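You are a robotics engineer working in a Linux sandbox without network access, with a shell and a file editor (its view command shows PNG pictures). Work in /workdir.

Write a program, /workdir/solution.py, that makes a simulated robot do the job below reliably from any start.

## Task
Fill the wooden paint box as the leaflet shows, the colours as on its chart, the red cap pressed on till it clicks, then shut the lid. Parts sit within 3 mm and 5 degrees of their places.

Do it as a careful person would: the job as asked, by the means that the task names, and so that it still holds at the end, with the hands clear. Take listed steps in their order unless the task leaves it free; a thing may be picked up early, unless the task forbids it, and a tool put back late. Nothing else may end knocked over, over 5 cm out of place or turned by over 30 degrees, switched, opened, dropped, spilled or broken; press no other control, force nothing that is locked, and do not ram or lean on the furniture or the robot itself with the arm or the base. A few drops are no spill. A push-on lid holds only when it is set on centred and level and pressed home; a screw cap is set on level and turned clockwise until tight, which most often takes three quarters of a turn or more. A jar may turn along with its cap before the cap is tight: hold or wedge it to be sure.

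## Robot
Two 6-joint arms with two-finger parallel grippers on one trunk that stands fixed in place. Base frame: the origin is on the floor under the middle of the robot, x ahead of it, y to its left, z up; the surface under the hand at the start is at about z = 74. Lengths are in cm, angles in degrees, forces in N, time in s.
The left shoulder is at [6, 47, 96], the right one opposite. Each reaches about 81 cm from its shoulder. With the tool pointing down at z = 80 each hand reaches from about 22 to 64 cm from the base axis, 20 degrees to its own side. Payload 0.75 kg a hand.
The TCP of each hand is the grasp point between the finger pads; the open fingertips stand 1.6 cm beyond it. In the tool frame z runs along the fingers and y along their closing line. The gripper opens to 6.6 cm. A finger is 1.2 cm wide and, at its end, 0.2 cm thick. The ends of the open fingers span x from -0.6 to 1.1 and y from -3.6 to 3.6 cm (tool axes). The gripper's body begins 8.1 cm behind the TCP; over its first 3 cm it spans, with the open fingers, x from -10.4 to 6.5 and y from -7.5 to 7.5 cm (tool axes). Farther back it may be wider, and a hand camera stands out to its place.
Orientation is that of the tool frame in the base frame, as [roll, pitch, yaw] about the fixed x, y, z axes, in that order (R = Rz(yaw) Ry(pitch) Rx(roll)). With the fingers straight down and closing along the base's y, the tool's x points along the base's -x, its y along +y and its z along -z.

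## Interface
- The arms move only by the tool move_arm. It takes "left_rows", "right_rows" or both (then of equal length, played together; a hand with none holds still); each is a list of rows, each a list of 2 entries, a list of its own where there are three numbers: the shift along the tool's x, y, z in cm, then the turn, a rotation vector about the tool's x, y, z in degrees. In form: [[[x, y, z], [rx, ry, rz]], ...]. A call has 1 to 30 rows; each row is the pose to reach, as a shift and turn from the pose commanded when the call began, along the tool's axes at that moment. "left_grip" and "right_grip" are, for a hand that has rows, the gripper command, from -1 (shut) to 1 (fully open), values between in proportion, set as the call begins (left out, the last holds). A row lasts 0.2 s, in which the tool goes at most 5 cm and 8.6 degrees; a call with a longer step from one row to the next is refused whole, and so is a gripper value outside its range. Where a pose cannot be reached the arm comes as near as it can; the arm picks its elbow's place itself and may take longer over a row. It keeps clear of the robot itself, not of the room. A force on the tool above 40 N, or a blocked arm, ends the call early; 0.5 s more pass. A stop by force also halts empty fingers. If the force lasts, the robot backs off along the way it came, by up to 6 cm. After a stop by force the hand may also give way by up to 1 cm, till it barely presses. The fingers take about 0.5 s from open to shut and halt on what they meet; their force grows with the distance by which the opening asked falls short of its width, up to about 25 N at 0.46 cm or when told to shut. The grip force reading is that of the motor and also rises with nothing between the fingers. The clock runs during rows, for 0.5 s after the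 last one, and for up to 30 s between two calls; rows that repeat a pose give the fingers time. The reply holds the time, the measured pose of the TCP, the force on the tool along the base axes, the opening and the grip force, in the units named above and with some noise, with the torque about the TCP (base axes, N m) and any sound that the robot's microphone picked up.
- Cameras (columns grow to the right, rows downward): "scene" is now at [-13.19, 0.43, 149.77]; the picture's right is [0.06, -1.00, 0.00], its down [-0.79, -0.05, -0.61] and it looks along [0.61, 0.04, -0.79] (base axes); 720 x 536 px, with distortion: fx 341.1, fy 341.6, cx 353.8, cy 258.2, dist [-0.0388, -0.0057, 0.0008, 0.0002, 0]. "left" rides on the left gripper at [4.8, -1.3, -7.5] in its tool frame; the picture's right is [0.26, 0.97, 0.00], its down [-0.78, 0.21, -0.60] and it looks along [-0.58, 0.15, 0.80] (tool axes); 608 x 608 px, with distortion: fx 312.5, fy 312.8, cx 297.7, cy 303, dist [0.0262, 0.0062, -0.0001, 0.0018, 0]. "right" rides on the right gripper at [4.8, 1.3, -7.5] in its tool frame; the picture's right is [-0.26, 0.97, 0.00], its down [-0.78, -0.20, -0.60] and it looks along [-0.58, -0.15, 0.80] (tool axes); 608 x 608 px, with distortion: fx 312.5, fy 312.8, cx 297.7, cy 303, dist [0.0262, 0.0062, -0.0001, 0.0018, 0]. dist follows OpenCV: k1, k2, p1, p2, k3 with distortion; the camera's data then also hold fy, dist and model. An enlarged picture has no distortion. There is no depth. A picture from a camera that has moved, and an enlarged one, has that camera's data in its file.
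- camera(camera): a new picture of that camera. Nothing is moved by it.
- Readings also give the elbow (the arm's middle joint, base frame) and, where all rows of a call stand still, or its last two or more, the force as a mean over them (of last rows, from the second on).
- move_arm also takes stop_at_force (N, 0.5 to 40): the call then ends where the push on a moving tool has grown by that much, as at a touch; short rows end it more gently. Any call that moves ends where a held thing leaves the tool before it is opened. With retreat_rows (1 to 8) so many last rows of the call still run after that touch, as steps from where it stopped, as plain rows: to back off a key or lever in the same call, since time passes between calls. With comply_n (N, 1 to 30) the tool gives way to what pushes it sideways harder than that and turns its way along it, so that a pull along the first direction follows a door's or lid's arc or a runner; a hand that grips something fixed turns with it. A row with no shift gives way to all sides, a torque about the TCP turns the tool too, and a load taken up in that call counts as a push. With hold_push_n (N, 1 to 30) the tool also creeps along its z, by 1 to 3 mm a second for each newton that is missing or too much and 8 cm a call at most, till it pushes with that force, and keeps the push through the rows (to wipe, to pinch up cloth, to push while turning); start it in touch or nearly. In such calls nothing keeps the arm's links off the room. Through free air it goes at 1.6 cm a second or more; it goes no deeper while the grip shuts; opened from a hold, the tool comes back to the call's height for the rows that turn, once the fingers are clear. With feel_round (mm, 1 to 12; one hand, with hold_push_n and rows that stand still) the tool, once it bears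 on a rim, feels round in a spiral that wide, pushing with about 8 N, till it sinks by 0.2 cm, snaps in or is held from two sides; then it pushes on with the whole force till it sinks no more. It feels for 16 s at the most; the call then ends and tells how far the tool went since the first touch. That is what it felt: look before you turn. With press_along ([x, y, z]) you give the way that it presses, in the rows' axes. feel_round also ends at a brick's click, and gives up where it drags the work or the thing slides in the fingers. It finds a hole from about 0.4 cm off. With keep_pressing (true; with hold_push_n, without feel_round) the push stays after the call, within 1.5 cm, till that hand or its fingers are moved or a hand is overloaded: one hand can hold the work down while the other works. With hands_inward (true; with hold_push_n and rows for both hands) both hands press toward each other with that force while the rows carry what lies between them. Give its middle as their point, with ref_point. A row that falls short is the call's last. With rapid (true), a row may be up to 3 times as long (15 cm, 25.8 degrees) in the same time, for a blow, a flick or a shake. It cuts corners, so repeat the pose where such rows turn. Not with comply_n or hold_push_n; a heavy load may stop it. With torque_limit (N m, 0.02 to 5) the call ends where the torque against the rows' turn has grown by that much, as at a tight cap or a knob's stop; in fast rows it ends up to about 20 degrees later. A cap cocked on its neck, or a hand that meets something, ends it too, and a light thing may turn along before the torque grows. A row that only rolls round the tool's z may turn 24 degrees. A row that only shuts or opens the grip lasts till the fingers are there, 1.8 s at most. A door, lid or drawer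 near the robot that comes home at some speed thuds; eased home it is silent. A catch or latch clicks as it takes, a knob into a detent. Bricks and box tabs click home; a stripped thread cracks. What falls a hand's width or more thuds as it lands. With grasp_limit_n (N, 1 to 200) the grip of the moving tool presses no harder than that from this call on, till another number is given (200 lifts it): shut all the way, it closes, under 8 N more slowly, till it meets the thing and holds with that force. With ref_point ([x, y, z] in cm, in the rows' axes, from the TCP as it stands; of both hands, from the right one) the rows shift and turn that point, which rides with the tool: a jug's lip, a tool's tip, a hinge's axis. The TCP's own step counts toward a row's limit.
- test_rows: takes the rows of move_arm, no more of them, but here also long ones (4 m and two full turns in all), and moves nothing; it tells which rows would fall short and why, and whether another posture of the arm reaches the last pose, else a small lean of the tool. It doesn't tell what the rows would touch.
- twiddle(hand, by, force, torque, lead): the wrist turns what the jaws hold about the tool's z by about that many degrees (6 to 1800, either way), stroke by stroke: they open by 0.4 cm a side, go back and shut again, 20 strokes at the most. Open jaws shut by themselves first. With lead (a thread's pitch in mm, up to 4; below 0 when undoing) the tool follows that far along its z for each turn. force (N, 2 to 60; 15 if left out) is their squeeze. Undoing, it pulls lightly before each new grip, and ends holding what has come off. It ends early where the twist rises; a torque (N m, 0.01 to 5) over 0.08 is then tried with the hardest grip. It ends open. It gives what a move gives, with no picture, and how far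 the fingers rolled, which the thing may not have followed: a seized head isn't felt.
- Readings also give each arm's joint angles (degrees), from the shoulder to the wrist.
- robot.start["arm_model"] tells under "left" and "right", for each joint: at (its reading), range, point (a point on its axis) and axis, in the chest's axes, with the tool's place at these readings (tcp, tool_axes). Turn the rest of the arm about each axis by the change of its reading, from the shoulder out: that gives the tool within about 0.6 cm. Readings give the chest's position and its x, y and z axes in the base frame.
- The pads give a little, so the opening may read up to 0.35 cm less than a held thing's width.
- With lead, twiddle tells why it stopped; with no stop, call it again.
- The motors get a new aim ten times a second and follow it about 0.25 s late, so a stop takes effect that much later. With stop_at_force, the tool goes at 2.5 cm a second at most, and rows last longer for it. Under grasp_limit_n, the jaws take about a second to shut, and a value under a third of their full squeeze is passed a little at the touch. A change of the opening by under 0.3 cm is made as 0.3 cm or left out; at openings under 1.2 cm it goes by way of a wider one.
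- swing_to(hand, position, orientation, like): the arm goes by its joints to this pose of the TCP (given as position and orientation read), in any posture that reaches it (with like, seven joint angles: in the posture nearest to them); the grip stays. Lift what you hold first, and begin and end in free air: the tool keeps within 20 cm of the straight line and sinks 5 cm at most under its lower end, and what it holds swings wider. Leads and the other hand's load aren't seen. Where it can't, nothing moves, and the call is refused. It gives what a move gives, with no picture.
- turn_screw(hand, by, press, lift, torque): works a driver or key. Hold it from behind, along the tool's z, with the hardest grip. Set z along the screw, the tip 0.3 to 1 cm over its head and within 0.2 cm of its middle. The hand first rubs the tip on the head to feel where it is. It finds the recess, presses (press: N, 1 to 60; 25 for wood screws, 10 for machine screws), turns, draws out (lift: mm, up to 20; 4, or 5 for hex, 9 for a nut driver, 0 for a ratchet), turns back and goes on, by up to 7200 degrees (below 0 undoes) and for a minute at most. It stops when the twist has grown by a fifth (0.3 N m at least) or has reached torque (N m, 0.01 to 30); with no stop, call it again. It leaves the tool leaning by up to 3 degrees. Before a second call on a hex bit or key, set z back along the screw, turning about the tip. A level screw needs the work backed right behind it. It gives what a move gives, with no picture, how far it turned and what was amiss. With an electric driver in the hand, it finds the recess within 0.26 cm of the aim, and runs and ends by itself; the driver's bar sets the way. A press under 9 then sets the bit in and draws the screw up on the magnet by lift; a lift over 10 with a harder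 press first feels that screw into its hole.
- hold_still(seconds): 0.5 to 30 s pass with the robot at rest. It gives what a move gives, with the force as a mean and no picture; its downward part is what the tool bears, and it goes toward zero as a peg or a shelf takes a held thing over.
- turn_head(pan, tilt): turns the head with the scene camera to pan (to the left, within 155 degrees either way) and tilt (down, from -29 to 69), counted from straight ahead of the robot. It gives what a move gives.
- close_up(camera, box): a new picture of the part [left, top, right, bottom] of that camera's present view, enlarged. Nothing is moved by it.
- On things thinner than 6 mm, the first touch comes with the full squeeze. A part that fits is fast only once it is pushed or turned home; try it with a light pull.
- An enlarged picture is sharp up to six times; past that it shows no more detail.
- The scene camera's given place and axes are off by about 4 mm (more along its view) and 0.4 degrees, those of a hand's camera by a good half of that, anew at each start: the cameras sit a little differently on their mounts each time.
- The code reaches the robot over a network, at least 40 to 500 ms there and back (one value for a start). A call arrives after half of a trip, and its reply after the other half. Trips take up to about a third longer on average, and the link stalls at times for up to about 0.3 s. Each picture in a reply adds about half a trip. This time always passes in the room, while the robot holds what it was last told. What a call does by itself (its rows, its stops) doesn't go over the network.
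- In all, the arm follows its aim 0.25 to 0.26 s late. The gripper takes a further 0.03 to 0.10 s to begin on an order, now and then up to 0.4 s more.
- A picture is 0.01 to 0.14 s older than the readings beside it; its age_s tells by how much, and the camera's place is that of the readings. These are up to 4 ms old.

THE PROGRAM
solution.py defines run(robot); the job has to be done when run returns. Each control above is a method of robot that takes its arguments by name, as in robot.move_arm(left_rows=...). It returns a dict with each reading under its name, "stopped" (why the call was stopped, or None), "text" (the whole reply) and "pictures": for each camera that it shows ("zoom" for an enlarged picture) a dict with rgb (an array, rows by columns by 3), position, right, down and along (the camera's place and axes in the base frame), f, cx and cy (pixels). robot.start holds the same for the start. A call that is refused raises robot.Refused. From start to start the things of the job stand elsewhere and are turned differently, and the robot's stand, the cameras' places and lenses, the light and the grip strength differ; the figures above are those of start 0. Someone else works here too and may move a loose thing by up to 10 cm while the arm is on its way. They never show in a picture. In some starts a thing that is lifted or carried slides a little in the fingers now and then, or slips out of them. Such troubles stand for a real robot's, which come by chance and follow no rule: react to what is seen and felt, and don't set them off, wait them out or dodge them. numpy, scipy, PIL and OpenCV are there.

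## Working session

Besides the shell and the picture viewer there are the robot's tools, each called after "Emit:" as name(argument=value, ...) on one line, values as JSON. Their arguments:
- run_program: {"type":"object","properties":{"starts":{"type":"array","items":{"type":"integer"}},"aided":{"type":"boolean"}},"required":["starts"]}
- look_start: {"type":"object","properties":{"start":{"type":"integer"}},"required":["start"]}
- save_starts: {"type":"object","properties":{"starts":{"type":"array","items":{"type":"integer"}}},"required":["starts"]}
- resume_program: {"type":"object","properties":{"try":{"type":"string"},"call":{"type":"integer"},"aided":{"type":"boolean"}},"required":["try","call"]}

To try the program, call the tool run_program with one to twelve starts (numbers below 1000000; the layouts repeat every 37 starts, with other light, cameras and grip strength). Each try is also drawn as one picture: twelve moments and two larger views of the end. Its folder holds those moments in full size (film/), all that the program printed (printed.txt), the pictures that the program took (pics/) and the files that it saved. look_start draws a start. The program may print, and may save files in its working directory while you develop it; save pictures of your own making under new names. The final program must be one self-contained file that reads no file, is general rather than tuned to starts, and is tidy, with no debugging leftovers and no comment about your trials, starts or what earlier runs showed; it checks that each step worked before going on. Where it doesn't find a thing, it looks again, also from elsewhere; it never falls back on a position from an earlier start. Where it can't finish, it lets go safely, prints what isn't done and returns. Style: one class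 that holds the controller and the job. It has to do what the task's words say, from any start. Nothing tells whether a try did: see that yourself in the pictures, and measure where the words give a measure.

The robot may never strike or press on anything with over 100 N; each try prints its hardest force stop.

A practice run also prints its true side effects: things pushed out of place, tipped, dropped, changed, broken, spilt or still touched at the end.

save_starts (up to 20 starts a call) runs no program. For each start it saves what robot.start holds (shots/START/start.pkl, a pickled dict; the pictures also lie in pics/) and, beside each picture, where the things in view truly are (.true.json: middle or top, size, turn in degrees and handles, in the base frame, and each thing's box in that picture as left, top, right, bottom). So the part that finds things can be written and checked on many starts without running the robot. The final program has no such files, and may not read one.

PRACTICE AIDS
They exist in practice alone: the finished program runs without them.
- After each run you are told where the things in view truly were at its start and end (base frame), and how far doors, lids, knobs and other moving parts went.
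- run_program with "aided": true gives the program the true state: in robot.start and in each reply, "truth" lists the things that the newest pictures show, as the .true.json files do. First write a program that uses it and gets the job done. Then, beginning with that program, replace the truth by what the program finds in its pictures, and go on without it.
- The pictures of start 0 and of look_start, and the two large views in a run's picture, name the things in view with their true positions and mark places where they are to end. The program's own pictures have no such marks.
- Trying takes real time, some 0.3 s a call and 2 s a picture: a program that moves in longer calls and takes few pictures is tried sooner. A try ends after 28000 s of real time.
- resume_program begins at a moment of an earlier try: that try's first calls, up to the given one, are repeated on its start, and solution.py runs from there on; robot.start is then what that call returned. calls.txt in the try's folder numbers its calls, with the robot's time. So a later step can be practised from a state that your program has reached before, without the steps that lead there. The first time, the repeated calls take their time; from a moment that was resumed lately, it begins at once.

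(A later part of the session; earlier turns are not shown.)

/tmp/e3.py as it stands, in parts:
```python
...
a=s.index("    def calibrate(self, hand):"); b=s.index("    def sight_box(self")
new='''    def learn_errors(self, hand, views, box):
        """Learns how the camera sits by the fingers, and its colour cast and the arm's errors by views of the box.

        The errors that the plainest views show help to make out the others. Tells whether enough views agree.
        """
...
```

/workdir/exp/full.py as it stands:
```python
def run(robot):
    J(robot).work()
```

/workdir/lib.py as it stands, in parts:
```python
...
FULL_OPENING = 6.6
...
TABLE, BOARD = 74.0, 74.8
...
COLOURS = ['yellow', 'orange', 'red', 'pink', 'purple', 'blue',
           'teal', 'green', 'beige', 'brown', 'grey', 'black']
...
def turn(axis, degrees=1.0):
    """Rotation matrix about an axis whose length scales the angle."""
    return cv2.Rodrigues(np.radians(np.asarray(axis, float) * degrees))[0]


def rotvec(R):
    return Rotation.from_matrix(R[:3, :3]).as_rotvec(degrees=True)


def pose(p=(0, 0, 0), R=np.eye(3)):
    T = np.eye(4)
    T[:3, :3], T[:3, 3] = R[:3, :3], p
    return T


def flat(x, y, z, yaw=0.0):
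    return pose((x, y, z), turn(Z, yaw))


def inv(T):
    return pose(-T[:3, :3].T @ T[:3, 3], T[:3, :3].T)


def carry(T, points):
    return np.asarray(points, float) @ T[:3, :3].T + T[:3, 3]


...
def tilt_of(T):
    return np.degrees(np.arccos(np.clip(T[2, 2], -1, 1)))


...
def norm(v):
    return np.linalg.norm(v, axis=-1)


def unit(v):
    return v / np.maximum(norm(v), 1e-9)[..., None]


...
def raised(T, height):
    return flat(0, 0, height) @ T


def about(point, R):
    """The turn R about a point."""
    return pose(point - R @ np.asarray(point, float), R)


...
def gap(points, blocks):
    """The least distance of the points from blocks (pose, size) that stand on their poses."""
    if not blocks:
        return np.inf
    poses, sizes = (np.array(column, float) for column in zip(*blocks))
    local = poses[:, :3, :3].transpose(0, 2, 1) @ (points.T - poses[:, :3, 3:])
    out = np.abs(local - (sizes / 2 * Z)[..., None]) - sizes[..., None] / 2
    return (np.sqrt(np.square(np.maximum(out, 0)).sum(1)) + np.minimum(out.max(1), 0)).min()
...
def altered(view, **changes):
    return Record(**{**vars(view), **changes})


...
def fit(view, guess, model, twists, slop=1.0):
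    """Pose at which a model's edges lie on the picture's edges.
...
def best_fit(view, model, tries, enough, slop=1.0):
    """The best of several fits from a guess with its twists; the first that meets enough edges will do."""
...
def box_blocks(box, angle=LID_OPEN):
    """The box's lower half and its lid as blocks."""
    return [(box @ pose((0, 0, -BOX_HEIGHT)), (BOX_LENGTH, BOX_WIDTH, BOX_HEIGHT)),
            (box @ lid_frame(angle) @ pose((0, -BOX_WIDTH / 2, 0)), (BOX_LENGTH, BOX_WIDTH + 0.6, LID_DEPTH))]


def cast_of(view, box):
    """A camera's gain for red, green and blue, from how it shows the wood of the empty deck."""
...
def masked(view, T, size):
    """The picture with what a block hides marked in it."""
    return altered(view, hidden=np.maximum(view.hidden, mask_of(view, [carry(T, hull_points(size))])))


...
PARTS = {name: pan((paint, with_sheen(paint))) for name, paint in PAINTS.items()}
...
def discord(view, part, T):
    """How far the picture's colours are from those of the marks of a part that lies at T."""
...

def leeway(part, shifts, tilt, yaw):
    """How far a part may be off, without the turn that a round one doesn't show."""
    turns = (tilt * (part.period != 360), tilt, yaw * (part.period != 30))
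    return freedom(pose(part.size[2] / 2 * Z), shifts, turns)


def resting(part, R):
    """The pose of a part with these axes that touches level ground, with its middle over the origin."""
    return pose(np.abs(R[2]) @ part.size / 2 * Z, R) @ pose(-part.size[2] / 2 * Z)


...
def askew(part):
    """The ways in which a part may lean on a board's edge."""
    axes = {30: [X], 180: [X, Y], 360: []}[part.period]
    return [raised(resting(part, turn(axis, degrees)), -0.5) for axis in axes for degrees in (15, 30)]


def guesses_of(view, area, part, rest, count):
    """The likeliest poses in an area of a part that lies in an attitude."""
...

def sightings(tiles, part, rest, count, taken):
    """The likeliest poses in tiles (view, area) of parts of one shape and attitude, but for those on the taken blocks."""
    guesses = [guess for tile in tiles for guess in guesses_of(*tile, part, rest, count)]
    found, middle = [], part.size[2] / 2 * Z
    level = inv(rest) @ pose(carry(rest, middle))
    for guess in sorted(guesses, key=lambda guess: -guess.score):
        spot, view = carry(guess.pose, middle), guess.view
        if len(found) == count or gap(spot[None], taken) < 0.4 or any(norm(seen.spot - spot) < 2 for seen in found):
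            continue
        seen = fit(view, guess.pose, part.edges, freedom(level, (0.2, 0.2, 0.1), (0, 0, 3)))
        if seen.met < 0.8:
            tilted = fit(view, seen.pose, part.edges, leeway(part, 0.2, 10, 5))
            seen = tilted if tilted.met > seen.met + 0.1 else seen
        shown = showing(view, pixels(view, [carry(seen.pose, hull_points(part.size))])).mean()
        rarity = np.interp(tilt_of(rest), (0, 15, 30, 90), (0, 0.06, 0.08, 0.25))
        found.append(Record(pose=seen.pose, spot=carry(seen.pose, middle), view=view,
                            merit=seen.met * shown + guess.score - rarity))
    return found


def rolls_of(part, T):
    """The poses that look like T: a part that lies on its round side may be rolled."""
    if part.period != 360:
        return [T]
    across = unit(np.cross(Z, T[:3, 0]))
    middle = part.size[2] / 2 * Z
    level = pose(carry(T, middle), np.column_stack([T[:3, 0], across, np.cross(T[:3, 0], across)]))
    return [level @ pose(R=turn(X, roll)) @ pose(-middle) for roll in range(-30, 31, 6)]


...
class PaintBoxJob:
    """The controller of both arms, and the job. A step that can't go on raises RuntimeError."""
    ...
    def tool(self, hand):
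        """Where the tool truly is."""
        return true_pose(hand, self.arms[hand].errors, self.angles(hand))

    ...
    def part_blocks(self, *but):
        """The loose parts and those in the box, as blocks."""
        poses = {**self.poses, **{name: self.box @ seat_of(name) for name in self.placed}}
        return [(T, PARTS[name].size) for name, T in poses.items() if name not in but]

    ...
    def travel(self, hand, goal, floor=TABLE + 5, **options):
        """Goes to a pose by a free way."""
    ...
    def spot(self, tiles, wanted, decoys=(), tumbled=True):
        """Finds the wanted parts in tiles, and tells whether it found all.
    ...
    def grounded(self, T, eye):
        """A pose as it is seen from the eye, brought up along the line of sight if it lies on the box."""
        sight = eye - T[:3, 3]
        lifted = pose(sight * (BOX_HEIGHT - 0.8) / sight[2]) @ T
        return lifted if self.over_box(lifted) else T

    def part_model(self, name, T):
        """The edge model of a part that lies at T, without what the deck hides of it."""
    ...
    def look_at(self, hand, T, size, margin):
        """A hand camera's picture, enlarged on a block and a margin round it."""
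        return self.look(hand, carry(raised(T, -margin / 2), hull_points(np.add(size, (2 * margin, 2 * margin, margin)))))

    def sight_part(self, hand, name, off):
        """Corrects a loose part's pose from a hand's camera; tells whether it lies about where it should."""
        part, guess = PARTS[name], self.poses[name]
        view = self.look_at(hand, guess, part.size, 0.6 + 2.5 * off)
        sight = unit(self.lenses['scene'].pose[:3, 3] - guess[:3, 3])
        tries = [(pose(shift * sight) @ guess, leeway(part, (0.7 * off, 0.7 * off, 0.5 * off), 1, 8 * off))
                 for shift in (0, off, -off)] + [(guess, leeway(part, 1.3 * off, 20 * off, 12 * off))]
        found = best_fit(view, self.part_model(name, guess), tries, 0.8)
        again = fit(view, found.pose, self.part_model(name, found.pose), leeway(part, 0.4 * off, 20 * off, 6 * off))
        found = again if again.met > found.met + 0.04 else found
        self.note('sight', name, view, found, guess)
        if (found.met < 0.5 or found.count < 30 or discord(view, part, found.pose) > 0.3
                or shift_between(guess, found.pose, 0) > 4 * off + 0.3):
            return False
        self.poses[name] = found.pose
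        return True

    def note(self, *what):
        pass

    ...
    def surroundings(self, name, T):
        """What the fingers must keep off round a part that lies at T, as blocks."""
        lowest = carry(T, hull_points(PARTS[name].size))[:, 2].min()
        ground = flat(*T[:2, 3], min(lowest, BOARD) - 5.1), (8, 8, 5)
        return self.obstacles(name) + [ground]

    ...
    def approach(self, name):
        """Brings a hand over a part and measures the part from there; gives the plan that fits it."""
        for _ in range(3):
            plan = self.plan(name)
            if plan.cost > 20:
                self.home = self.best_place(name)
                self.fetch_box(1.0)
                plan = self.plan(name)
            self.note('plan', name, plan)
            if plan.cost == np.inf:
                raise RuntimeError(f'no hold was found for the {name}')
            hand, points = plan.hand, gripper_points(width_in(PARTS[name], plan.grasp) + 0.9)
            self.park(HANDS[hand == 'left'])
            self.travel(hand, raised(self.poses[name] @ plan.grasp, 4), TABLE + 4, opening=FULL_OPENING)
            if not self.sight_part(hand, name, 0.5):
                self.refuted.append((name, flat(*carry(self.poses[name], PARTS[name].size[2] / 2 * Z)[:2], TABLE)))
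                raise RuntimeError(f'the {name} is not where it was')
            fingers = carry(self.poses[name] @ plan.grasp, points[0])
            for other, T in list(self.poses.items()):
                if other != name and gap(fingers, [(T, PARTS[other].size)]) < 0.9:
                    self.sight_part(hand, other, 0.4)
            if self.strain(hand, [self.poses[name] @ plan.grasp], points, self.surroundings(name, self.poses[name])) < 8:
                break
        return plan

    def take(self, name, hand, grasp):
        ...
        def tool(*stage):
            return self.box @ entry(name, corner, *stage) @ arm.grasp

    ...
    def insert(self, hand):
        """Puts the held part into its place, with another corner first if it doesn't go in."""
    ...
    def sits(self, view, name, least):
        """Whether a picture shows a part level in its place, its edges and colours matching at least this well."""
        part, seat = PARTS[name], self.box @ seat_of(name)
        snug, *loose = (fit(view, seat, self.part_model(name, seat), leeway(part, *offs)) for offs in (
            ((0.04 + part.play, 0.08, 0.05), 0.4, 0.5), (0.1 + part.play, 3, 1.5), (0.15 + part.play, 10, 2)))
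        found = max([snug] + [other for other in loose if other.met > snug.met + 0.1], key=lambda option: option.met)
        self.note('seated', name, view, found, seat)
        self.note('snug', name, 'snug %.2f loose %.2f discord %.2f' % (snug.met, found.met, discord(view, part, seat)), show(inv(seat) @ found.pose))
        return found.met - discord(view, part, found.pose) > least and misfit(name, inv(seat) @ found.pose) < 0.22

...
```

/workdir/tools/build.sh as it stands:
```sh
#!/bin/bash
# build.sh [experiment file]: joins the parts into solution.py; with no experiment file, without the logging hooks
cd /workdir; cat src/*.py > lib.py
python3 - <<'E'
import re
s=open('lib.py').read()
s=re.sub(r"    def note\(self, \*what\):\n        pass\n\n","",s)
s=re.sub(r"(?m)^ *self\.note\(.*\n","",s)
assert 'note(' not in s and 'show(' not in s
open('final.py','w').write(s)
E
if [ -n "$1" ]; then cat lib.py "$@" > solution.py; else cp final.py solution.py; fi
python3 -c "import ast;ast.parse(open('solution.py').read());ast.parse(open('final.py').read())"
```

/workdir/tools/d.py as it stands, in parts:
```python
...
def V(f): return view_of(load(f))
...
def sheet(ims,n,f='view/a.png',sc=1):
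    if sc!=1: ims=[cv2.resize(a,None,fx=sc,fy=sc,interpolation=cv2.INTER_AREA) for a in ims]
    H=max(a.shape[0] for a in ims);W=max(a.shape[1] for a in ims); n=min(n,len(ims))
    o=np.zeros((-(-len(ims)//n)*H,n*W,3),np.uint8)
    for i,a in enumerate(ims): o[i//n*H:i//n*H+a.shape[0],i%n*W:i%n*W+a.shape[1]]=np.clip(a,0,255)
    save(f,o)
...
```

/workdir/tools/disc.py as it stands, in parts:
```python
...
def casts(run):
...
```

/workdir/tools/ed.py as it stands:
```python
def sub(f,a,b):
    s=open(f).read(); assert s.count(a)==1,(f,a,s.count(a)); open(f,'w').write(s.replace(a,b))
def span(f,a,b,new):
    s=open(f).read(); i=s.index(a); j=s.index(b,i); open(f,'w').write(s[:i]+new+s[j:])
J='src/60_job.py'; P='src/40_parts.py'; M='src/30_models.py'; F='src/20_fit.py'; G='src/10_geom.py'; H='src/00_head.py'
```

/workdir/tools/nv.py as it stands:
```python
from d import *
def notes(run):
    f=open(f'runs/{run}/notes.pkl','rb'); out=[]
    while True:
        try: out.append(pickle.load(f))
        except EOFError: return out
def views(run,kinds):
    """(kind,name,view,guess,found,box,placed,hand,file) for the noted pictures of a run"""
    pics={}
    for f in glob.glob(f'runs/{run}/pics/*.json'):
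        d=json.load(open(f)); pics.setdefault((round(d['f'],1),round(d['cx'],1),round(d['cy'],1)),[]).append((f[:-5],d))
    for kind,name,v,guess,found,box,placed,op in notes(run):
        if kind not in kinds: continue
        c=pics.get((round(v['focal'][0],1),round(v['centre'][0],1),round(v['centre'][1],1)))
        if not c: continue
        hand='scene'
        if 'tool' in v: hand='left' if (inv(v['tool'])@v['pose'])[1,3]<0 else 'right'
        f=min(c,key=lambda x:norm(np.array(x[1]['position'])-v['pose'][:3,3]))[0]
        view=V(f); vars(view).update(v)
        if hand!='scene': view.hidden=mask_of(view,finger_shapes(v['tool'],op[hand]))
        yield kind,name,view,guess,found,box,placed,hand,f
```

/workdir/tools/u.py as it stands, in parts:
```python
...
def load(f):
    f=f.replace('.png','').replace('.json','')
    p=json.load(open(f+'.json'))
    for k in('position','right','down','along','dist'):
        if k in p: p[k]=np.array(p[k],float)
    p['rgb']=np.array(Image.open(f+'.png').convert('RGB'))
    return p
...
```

```bash
cd /workdir; for r in runs/03[47]_* runs/04*; do awk -v r=$r '/survey/{n++} /goal/{if(n>=2 && !p){print r, $1; p=1}}' $r/log.txt; done; cat > /tmp/q.py <<'EOF'
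import sys; sys.path.insert(0,'tools')
from d import *
np.set_printoptions(precision=2,suppress=True,linewidth=200)
class R: start=pickle.load(open('shots/1022/start.pkl','rb'))
j=PaintBoxJob(R()); st=pickle.load(open(glob.glob('runs/042_start1022/state_*_ready.pkl')[0],'rb')); vars(j).update(st)
fs=sorted(glob.glob('runs/042_start1022/pics/*_zoom.json'),key=lambda f:int(os.path.basename(f).split('_')[0]))
cells=j.cells(27); print(len(cells),[os.path.basename(f)[:3] for f in fs[:24]])
z=V(fs[0][:-5]); cast=cast_of(z,flat(49.64,-7.42,75.7,-73.8))
k=[i for i,f in enumerate(fs) if int(os.path.basename(f).split('_')[0])>100][0]
k=3+len(cells)+1
tiles=[(masked(altered(V(f[:-5]),cast=cast),*box_blocks(j.box)[1]),c) for f,c in zip(fs[k:k+len(cells)],cells)]
part=PARTS['pot']; taken=j.part_blocks('pot')
for rest in [np.eye(4)]+askew(part):
    t=time.time(); s=sightings(tiles,part,rest,12,taken)
    print(round(tilt_of(rest)),[(x.spot[:2].round().tolist(),round(float(x.merit-2*discord(x.view,part,x.pose)),2)) for x in s],time.time()-t)
sheet([t[0].image for t in tiles],4,'view/a.png',.55)
EOF
python3 /tmp/q.py
```

```text
runs/034_start153 560.1
runs/034_start172 631.4
runs/034_start181 1110.3
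runs/037_start208 1195.3
runs/040_start1017 1430.1
runs/040_start1035 1232.3
runs/042_start1004 542.5
runs/042_start1022 955.5
8 ['007', '041', '073', '074', '075', '076', '078', '079', '080', '081', '082', '105', '106', '107', '108', '109', '110', '111', '112', '114', '118', '121', '130', '145']
0 [([54.0, 12.0], 0.39), ([46.0, 13.0], 0.32), ([33.0, 12.0], 0.35), ([39.0, 12.0], 0.31), ([33.0, 18.0], 0.3), ([44.0, 15.0], 0.24), ([48.0, 13.0], 0.29), ([29.0, 13.0], 0.26), ([30.0, 15.0], 0.31), ([43.0, 33.0], -0.03), ([34.0, 13.0], 0.28), ([35.0, -46.0], 0.79)] 2.947772264480591
15 [([54.0, 13.0], 0.38), ([40.0, 12.0], 0.38), ([32.0, 13.0], 0.33), ([32.0, 18.0], 0.38), ([29.0, 13.0], 0.25), ([46.0, 12.0], 0.31), ([35.0, -46.0], 0.77), ([34.0, 12.0], 0.29), ([48.0, 13.0], 0.23), ([52.0, 12.0], 0.26), ([43.0, 33.0], -0.29), ([37.0, 12.0], 0.3)] 4.333145618438721
30 [([54.0, 12.0], 0.38), ([49.0, -60.0], 0.39), ([51.0, 15.0], 0.42), ([35.0, -46.0], 0.76), ([30.0, 12.0], 0.36), ([46.0, 12.0], 0.32), ([44.0, 15.0], -0.46), ([60.0, -60.0], 0.38), ([33.0, 18.0], 0.23), ([39.0, 12.0], 0.29), ([32.0, 12.0], 0.24), ([33.0, -44.0], -0.08)] 4.436112642288208
```

View /workdir/view/a.png

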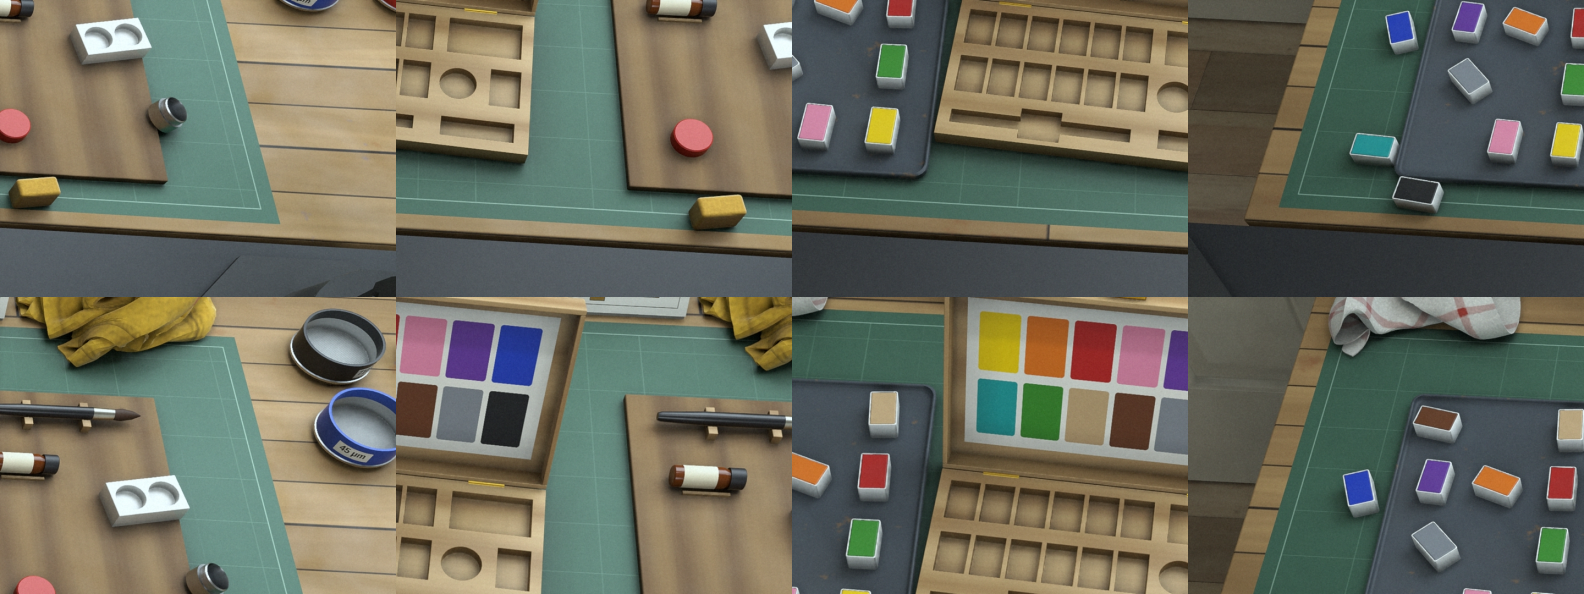

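```bash
cd /workdir; cat > /tmp/e5.py <<'EOF'
import sys; sys.path.insert(0,'tools')
from ed import *
sub(P,'''def sightings(tiles, part, rest, count, taken):
    """The likeliest poses in tiles (view, area) of parts of one shape and attitude, but for those on the taken blocks."""
    guesses = [guess for tile in tiles for guess in guesses_of(*tile, part, rest, count)]
    found, middle = [], part.size[2] / 2 * Z
''','''def sightings(tiles, part, rest, count, taken):
    """The likeliest poses in tiles (view, area) of parts of one shape and attitude, off the taken blocks."""
    guesses = [guess for tile in tiles for guess in guesses_of(*tile, part, rest, count)]
    found, middle, most = [], part.size[2] / 2 * Z, count + len(tiles) - 1
''')
sub(P,"if len(found) == count or gap","if len(found) == most or gap")
sub(P,'''    """The poses that look like T: a part that lies on its round side may be rolled."""
    if part.period != 360:
        return [T]
    across = unit(np.cross(Z, T[:3, 0]))
    middle = part.size[2] / 2 * Z
''','''    """The poses that look like T: the pad may be turned over, and a part that lies on its round side rolled."""
    middle = part.size[2] / 2 * Z
    if part.period != 360:
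        return [T] + [T @ about(middle, turn(Y, 180))] * (part is PARTS['pad'])
    across = unit(np.cross(Z, T[:3, 0]))
''')
sub(P,'''def leeway(part''','''def likeness(view, part, found):
    """How well a fit of a part matches the picture's edges and colours."""
    return found.met - 2 * discord(view, part, found.pose)


def leeway(part''')
s=open(J).read()
a=s.index("    def sight_part(self"); b=s.index("    def note(self")
new='''    def rivals(self, view, name, T):
        """Fits of a part that lies about at T, on each of its sides."""
        part = PARTS[name]
        x, y = carry(T, part.size[2] / 2 * Z)[:2]
        tiles = [(view, (x - 1.5, x + 1.5, y - 1.5, y + 1.5))]
        guesses = [self.grounded(seen.pose, view.pose[:3, 3])
                   for rest in attitudes(part) for seen in sightings(tiles, part, rest, 1, [])]
        return [fit(view, guess, self.part_model(name, guess), leeway(part, 0.3, 3, 2)) for guess in guesses]

    def sight_part(self, hand, name, off, any_side=False):
        """Corrects a loose part's pose from a hand's camera; tells whether it lies about where it should."""
        part, guess = PARTS[name], self.poses[name]
        view = self.look_at(hand, guess, part.size, 0.6 + 2.5 * off)
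        sight, middle = unit(self.lenses['scene'].pose[:3, 3] - guess[:3, 3]), part.size[2] / 2 * Z
        tries = [(pose(shift * sight) @ guess, leeway(part, (0.7 * off, 0.7 * off, 0.5 * off), 1, 8 * off))
                 for shift in (0, off, -off)] + [(guess, leeway(part, 1.3 * off, 20 * off, 12 * off))]
        found = best_fit(view, self.part_model(name, guess), tries, 0.8)
        again = fit(view, found.pose, self.part_model(name, found.pose), leeway(part, 0.4 * off, 20 * off, 6 * off))
        found = again if again.met > found.met + 0.04 else found
        if any_side and found.met < (0.62 if name in COLOURS else 0.85) and part.period != 360:
            rival = max(self.rivals(view, name, guess), key=lambda rival: likeness(view, part, rival))
            found = rival if likeness(view, part, rival) > likeness(view, part, found) + 0.15 else found
        self.note('sight', name, view, found, guess)
        if (found.met < 0.5 or found.count < 30 or discord(view, part, found.pose) > 0.3
                or norm(carry(guess, middle) - carry(found.pose, middle)) > 4 * off + 0.3):
            return False
        self.poses[name] = found.pose
        return True

'''
open(J,'w').write(s[:a]+new+s[b:])
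sub(J,"""            if plan.cost > 20:
                self.home""","""            if plan.cost > 20:
                if not self.setbacks:
                    raise RuntimeError(f'the {name} seems hard to get at')
                self.home""")
sub(J,"""            self.travel(hand, raised(self.poses[name] @ plan.grasp, 4), TABLE + 4, opening=FULL_OPENING)
            if not self.sight_part(hand, name, 0.5):""","""            self.travel(hand, raised(self.poses[name] @ plan.grasp, 4), TABLE + 4, opening=FULL_OPENING)
            if not self.sight_part(hand, name, 0.5, any_side=True):""")
sub(J,"""            fingers = carry(self.poses[name] @ plan.grasp, points[0])
            for other, T in list(self.poses.items()):
                if other != name and gap(fingers, [(T, PARTS[other].size)]) < 0.9:
                    self.sight_part(hand, other, 0.4)
            if self.strain(hand, [self.poses[name] @ plan.grasp], points, self.surroundings(name, self.poses[name])) < 8:
                break
        return plan
""","""            goal = self.poses[name] @ plan.grasp
            for other, T in list(self.poses.items()):
                if other != name and gap(carry(goal, points[0]), [(T, PARTS[other].size)]) < 0.9:
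                    self.sight_part(hand, other, 0.4)
            strain = self.strain(hand, [goal], points, self.surroundings(name, self.poses[name]))
            if norm(rotvec(inv(goal) @ self.tool(hand))) < 40 and strain < bearable:
                return plan
        raise RuntimeError(f'the fingers have no room round the {name}')
""")
sub(J,"""        for _ in range(3):
            plan = self.plan(name)
""","""        for bearable in (8, 8, 30):
            plan = self.plan(name)
""")
sub(J,"""        self.note('seated', name, view, found, seat)
""","""        if name == 'pad':
            # On its edge the pad fits the pocket too, and shows the same colour.
            on_edge = seat @ resting(part, turn(Y, 90))
            rival = fit(view, on_edge, self.part_model(name, on_edge), leeway(part, (0.05, 0.08, 0.25), 2, 3))
            self.note('edge', name, 'rival %.2f' % rival.met)
            found = rival if rival.met > found.met + 0.05 else found
        self.note('seated', name, view, found, seat)
""")
EOF
python3 /tmp/e5.py; tools/build.sh exp/common.py exp/full.py; cat > tools/edge.py <<'EOF'
from nv import *
from disc import casts
from multiprocessing import Pool
class R: start=pickle.load(open('shots/8/start.pkl','rb'))
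class K(PaintBoxJob):
    def note(s,k,*a):
        if k=='edge': s.e=a[1]
        if k=='snug': s.s=a[1][:20]
def one(run):
    j=K(R()); c=casts(run); out=[]
    for kind,name,view,guess,found,box,placed,hand,f in views(run,('seated',)):
        if name!='pad': continue
        view.cast=c.get(hand,np.ones(3)); j.box=box
        ok=j.sits(view,name,.4); out.append(f'{hand[0]} {int(ok)} {j.s[5:9]}/{j.e[6:]}')
    print(run,*out,sep=' | ',flush=True)
if __name__=='__main__':
    cv2.setNumThreads(1)
    with Pool(2) as p: p.map(one,[r for r in sorted(os.listdir('runs')) if r[:3] in sys.argv[1:] and r!='041_start1022'],1)
EOF
python3 tools/edge.py 037 040 041 042
```

```text
037_start185 | r 1 0.82/0.73 | s 1 0.84/0.69
037_start186 | r 1 0.93/0.56 | s 1 0.94/0.74
037_start188 | r 1 0.96/0.76 | s 1 0.59/0.60
037_start187 | r 0 0.71/0.45 | l 1 0.95/0.68 | s 1 0.84/0.76
037_start189 | r 1 0.76/0.72 | s 1 0.91/0.78
037_start191 | r 1 0.93/0.69 | s 1 0.81/0.67
037_start200 | r 1 0.94/0.65 | s 1 0.87/0.77
037_start199 | r 0 0.68/0.66 | l 0 0.63/0.51 | r 1 0.93/0.72 | s 1 0.86/0.83
037_start207 | r 1 0.90/0.66 | s 1 0.88/0.56
037_start208 | r 1 0.98/0.67 | s 1 0.84/0.76
037_start215 | r 1 0.83/0.56 | s 1 0.90/0.83
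040_start1008 | r 1 0.90/0.61 | s 1 0.83/0.61
040_start1014 | r 1 0.93/0.69 | s 1 0.76/0.45
040_start1016 | r 1 0.82/0.40 | s 1 0.86/0.65
040_start1017 | r 1 0.65/0.49 | s 1 0.92/0.79
040_start1035 | r 1 0.94/0.66 | s 1 0.89/0.50
040_start208 | r 0 0.58/0.89 | s 0 0.68/0.95
041_start1000 | r 1 0.94/0.62 | s 1 0.90/0.73 | s 1 0.91/0.74
041_start1003 | r 1 0.83/0.66 | s 1 0.77/0.88 | s 1 0.73/0.83
041_start1005 | r 1 0.80/0.49 | s 1 0.91/0.67 | s 1 0.95/0.71
041_start1017 | r 1 0.79/0.37 | s 1 0.88/0.74 | s 1 0.88/0.76
041_start1035 | r 1 0.90/0.65 | s 1 0.92/0.59 | s 1 0.92/0.59 | s 1 0.92/0.60
042_start1001 | r 1 0.71/0.43 | s 1 0.94/0.81 | s 1 0.88/0.72 | s 1 0.88/0.72
042_start1002 | r 1 0.94/0.64 | s 1 0.96/0.70 | s 1 0.97/0.60 | s 1 0.97/0.60
042_start1004 | r 0 0.74/0.82 | l 1 0.82/0.58 | s 1 0.90/0.60 | s 1 0.90/0.60
042_start1006 | r 1 0.92/0.65 | s 1 0.90/0.81 | s 1 0.95/0.84
042_start1009 | r 1 0.74/0.37 | s 1 0.90/0.72 | s 1 0.93/0.79
042_start1007 | r 1 0.67/0.74 | s 1 0.85/0.69 | s 1 0.82/0.64 | s 1 0.77/0.64
042_start1010 | r 1 0.94/0.70 | s 1 0.84/0.66 | s 1 0.85/0.69
042_start1022 | r 0 0.75/0.99 | s 0 0.67/0.93 | s 0 0.60/0.93 | l 0 0.77/0.92 | s 0 0.60/0.93
```

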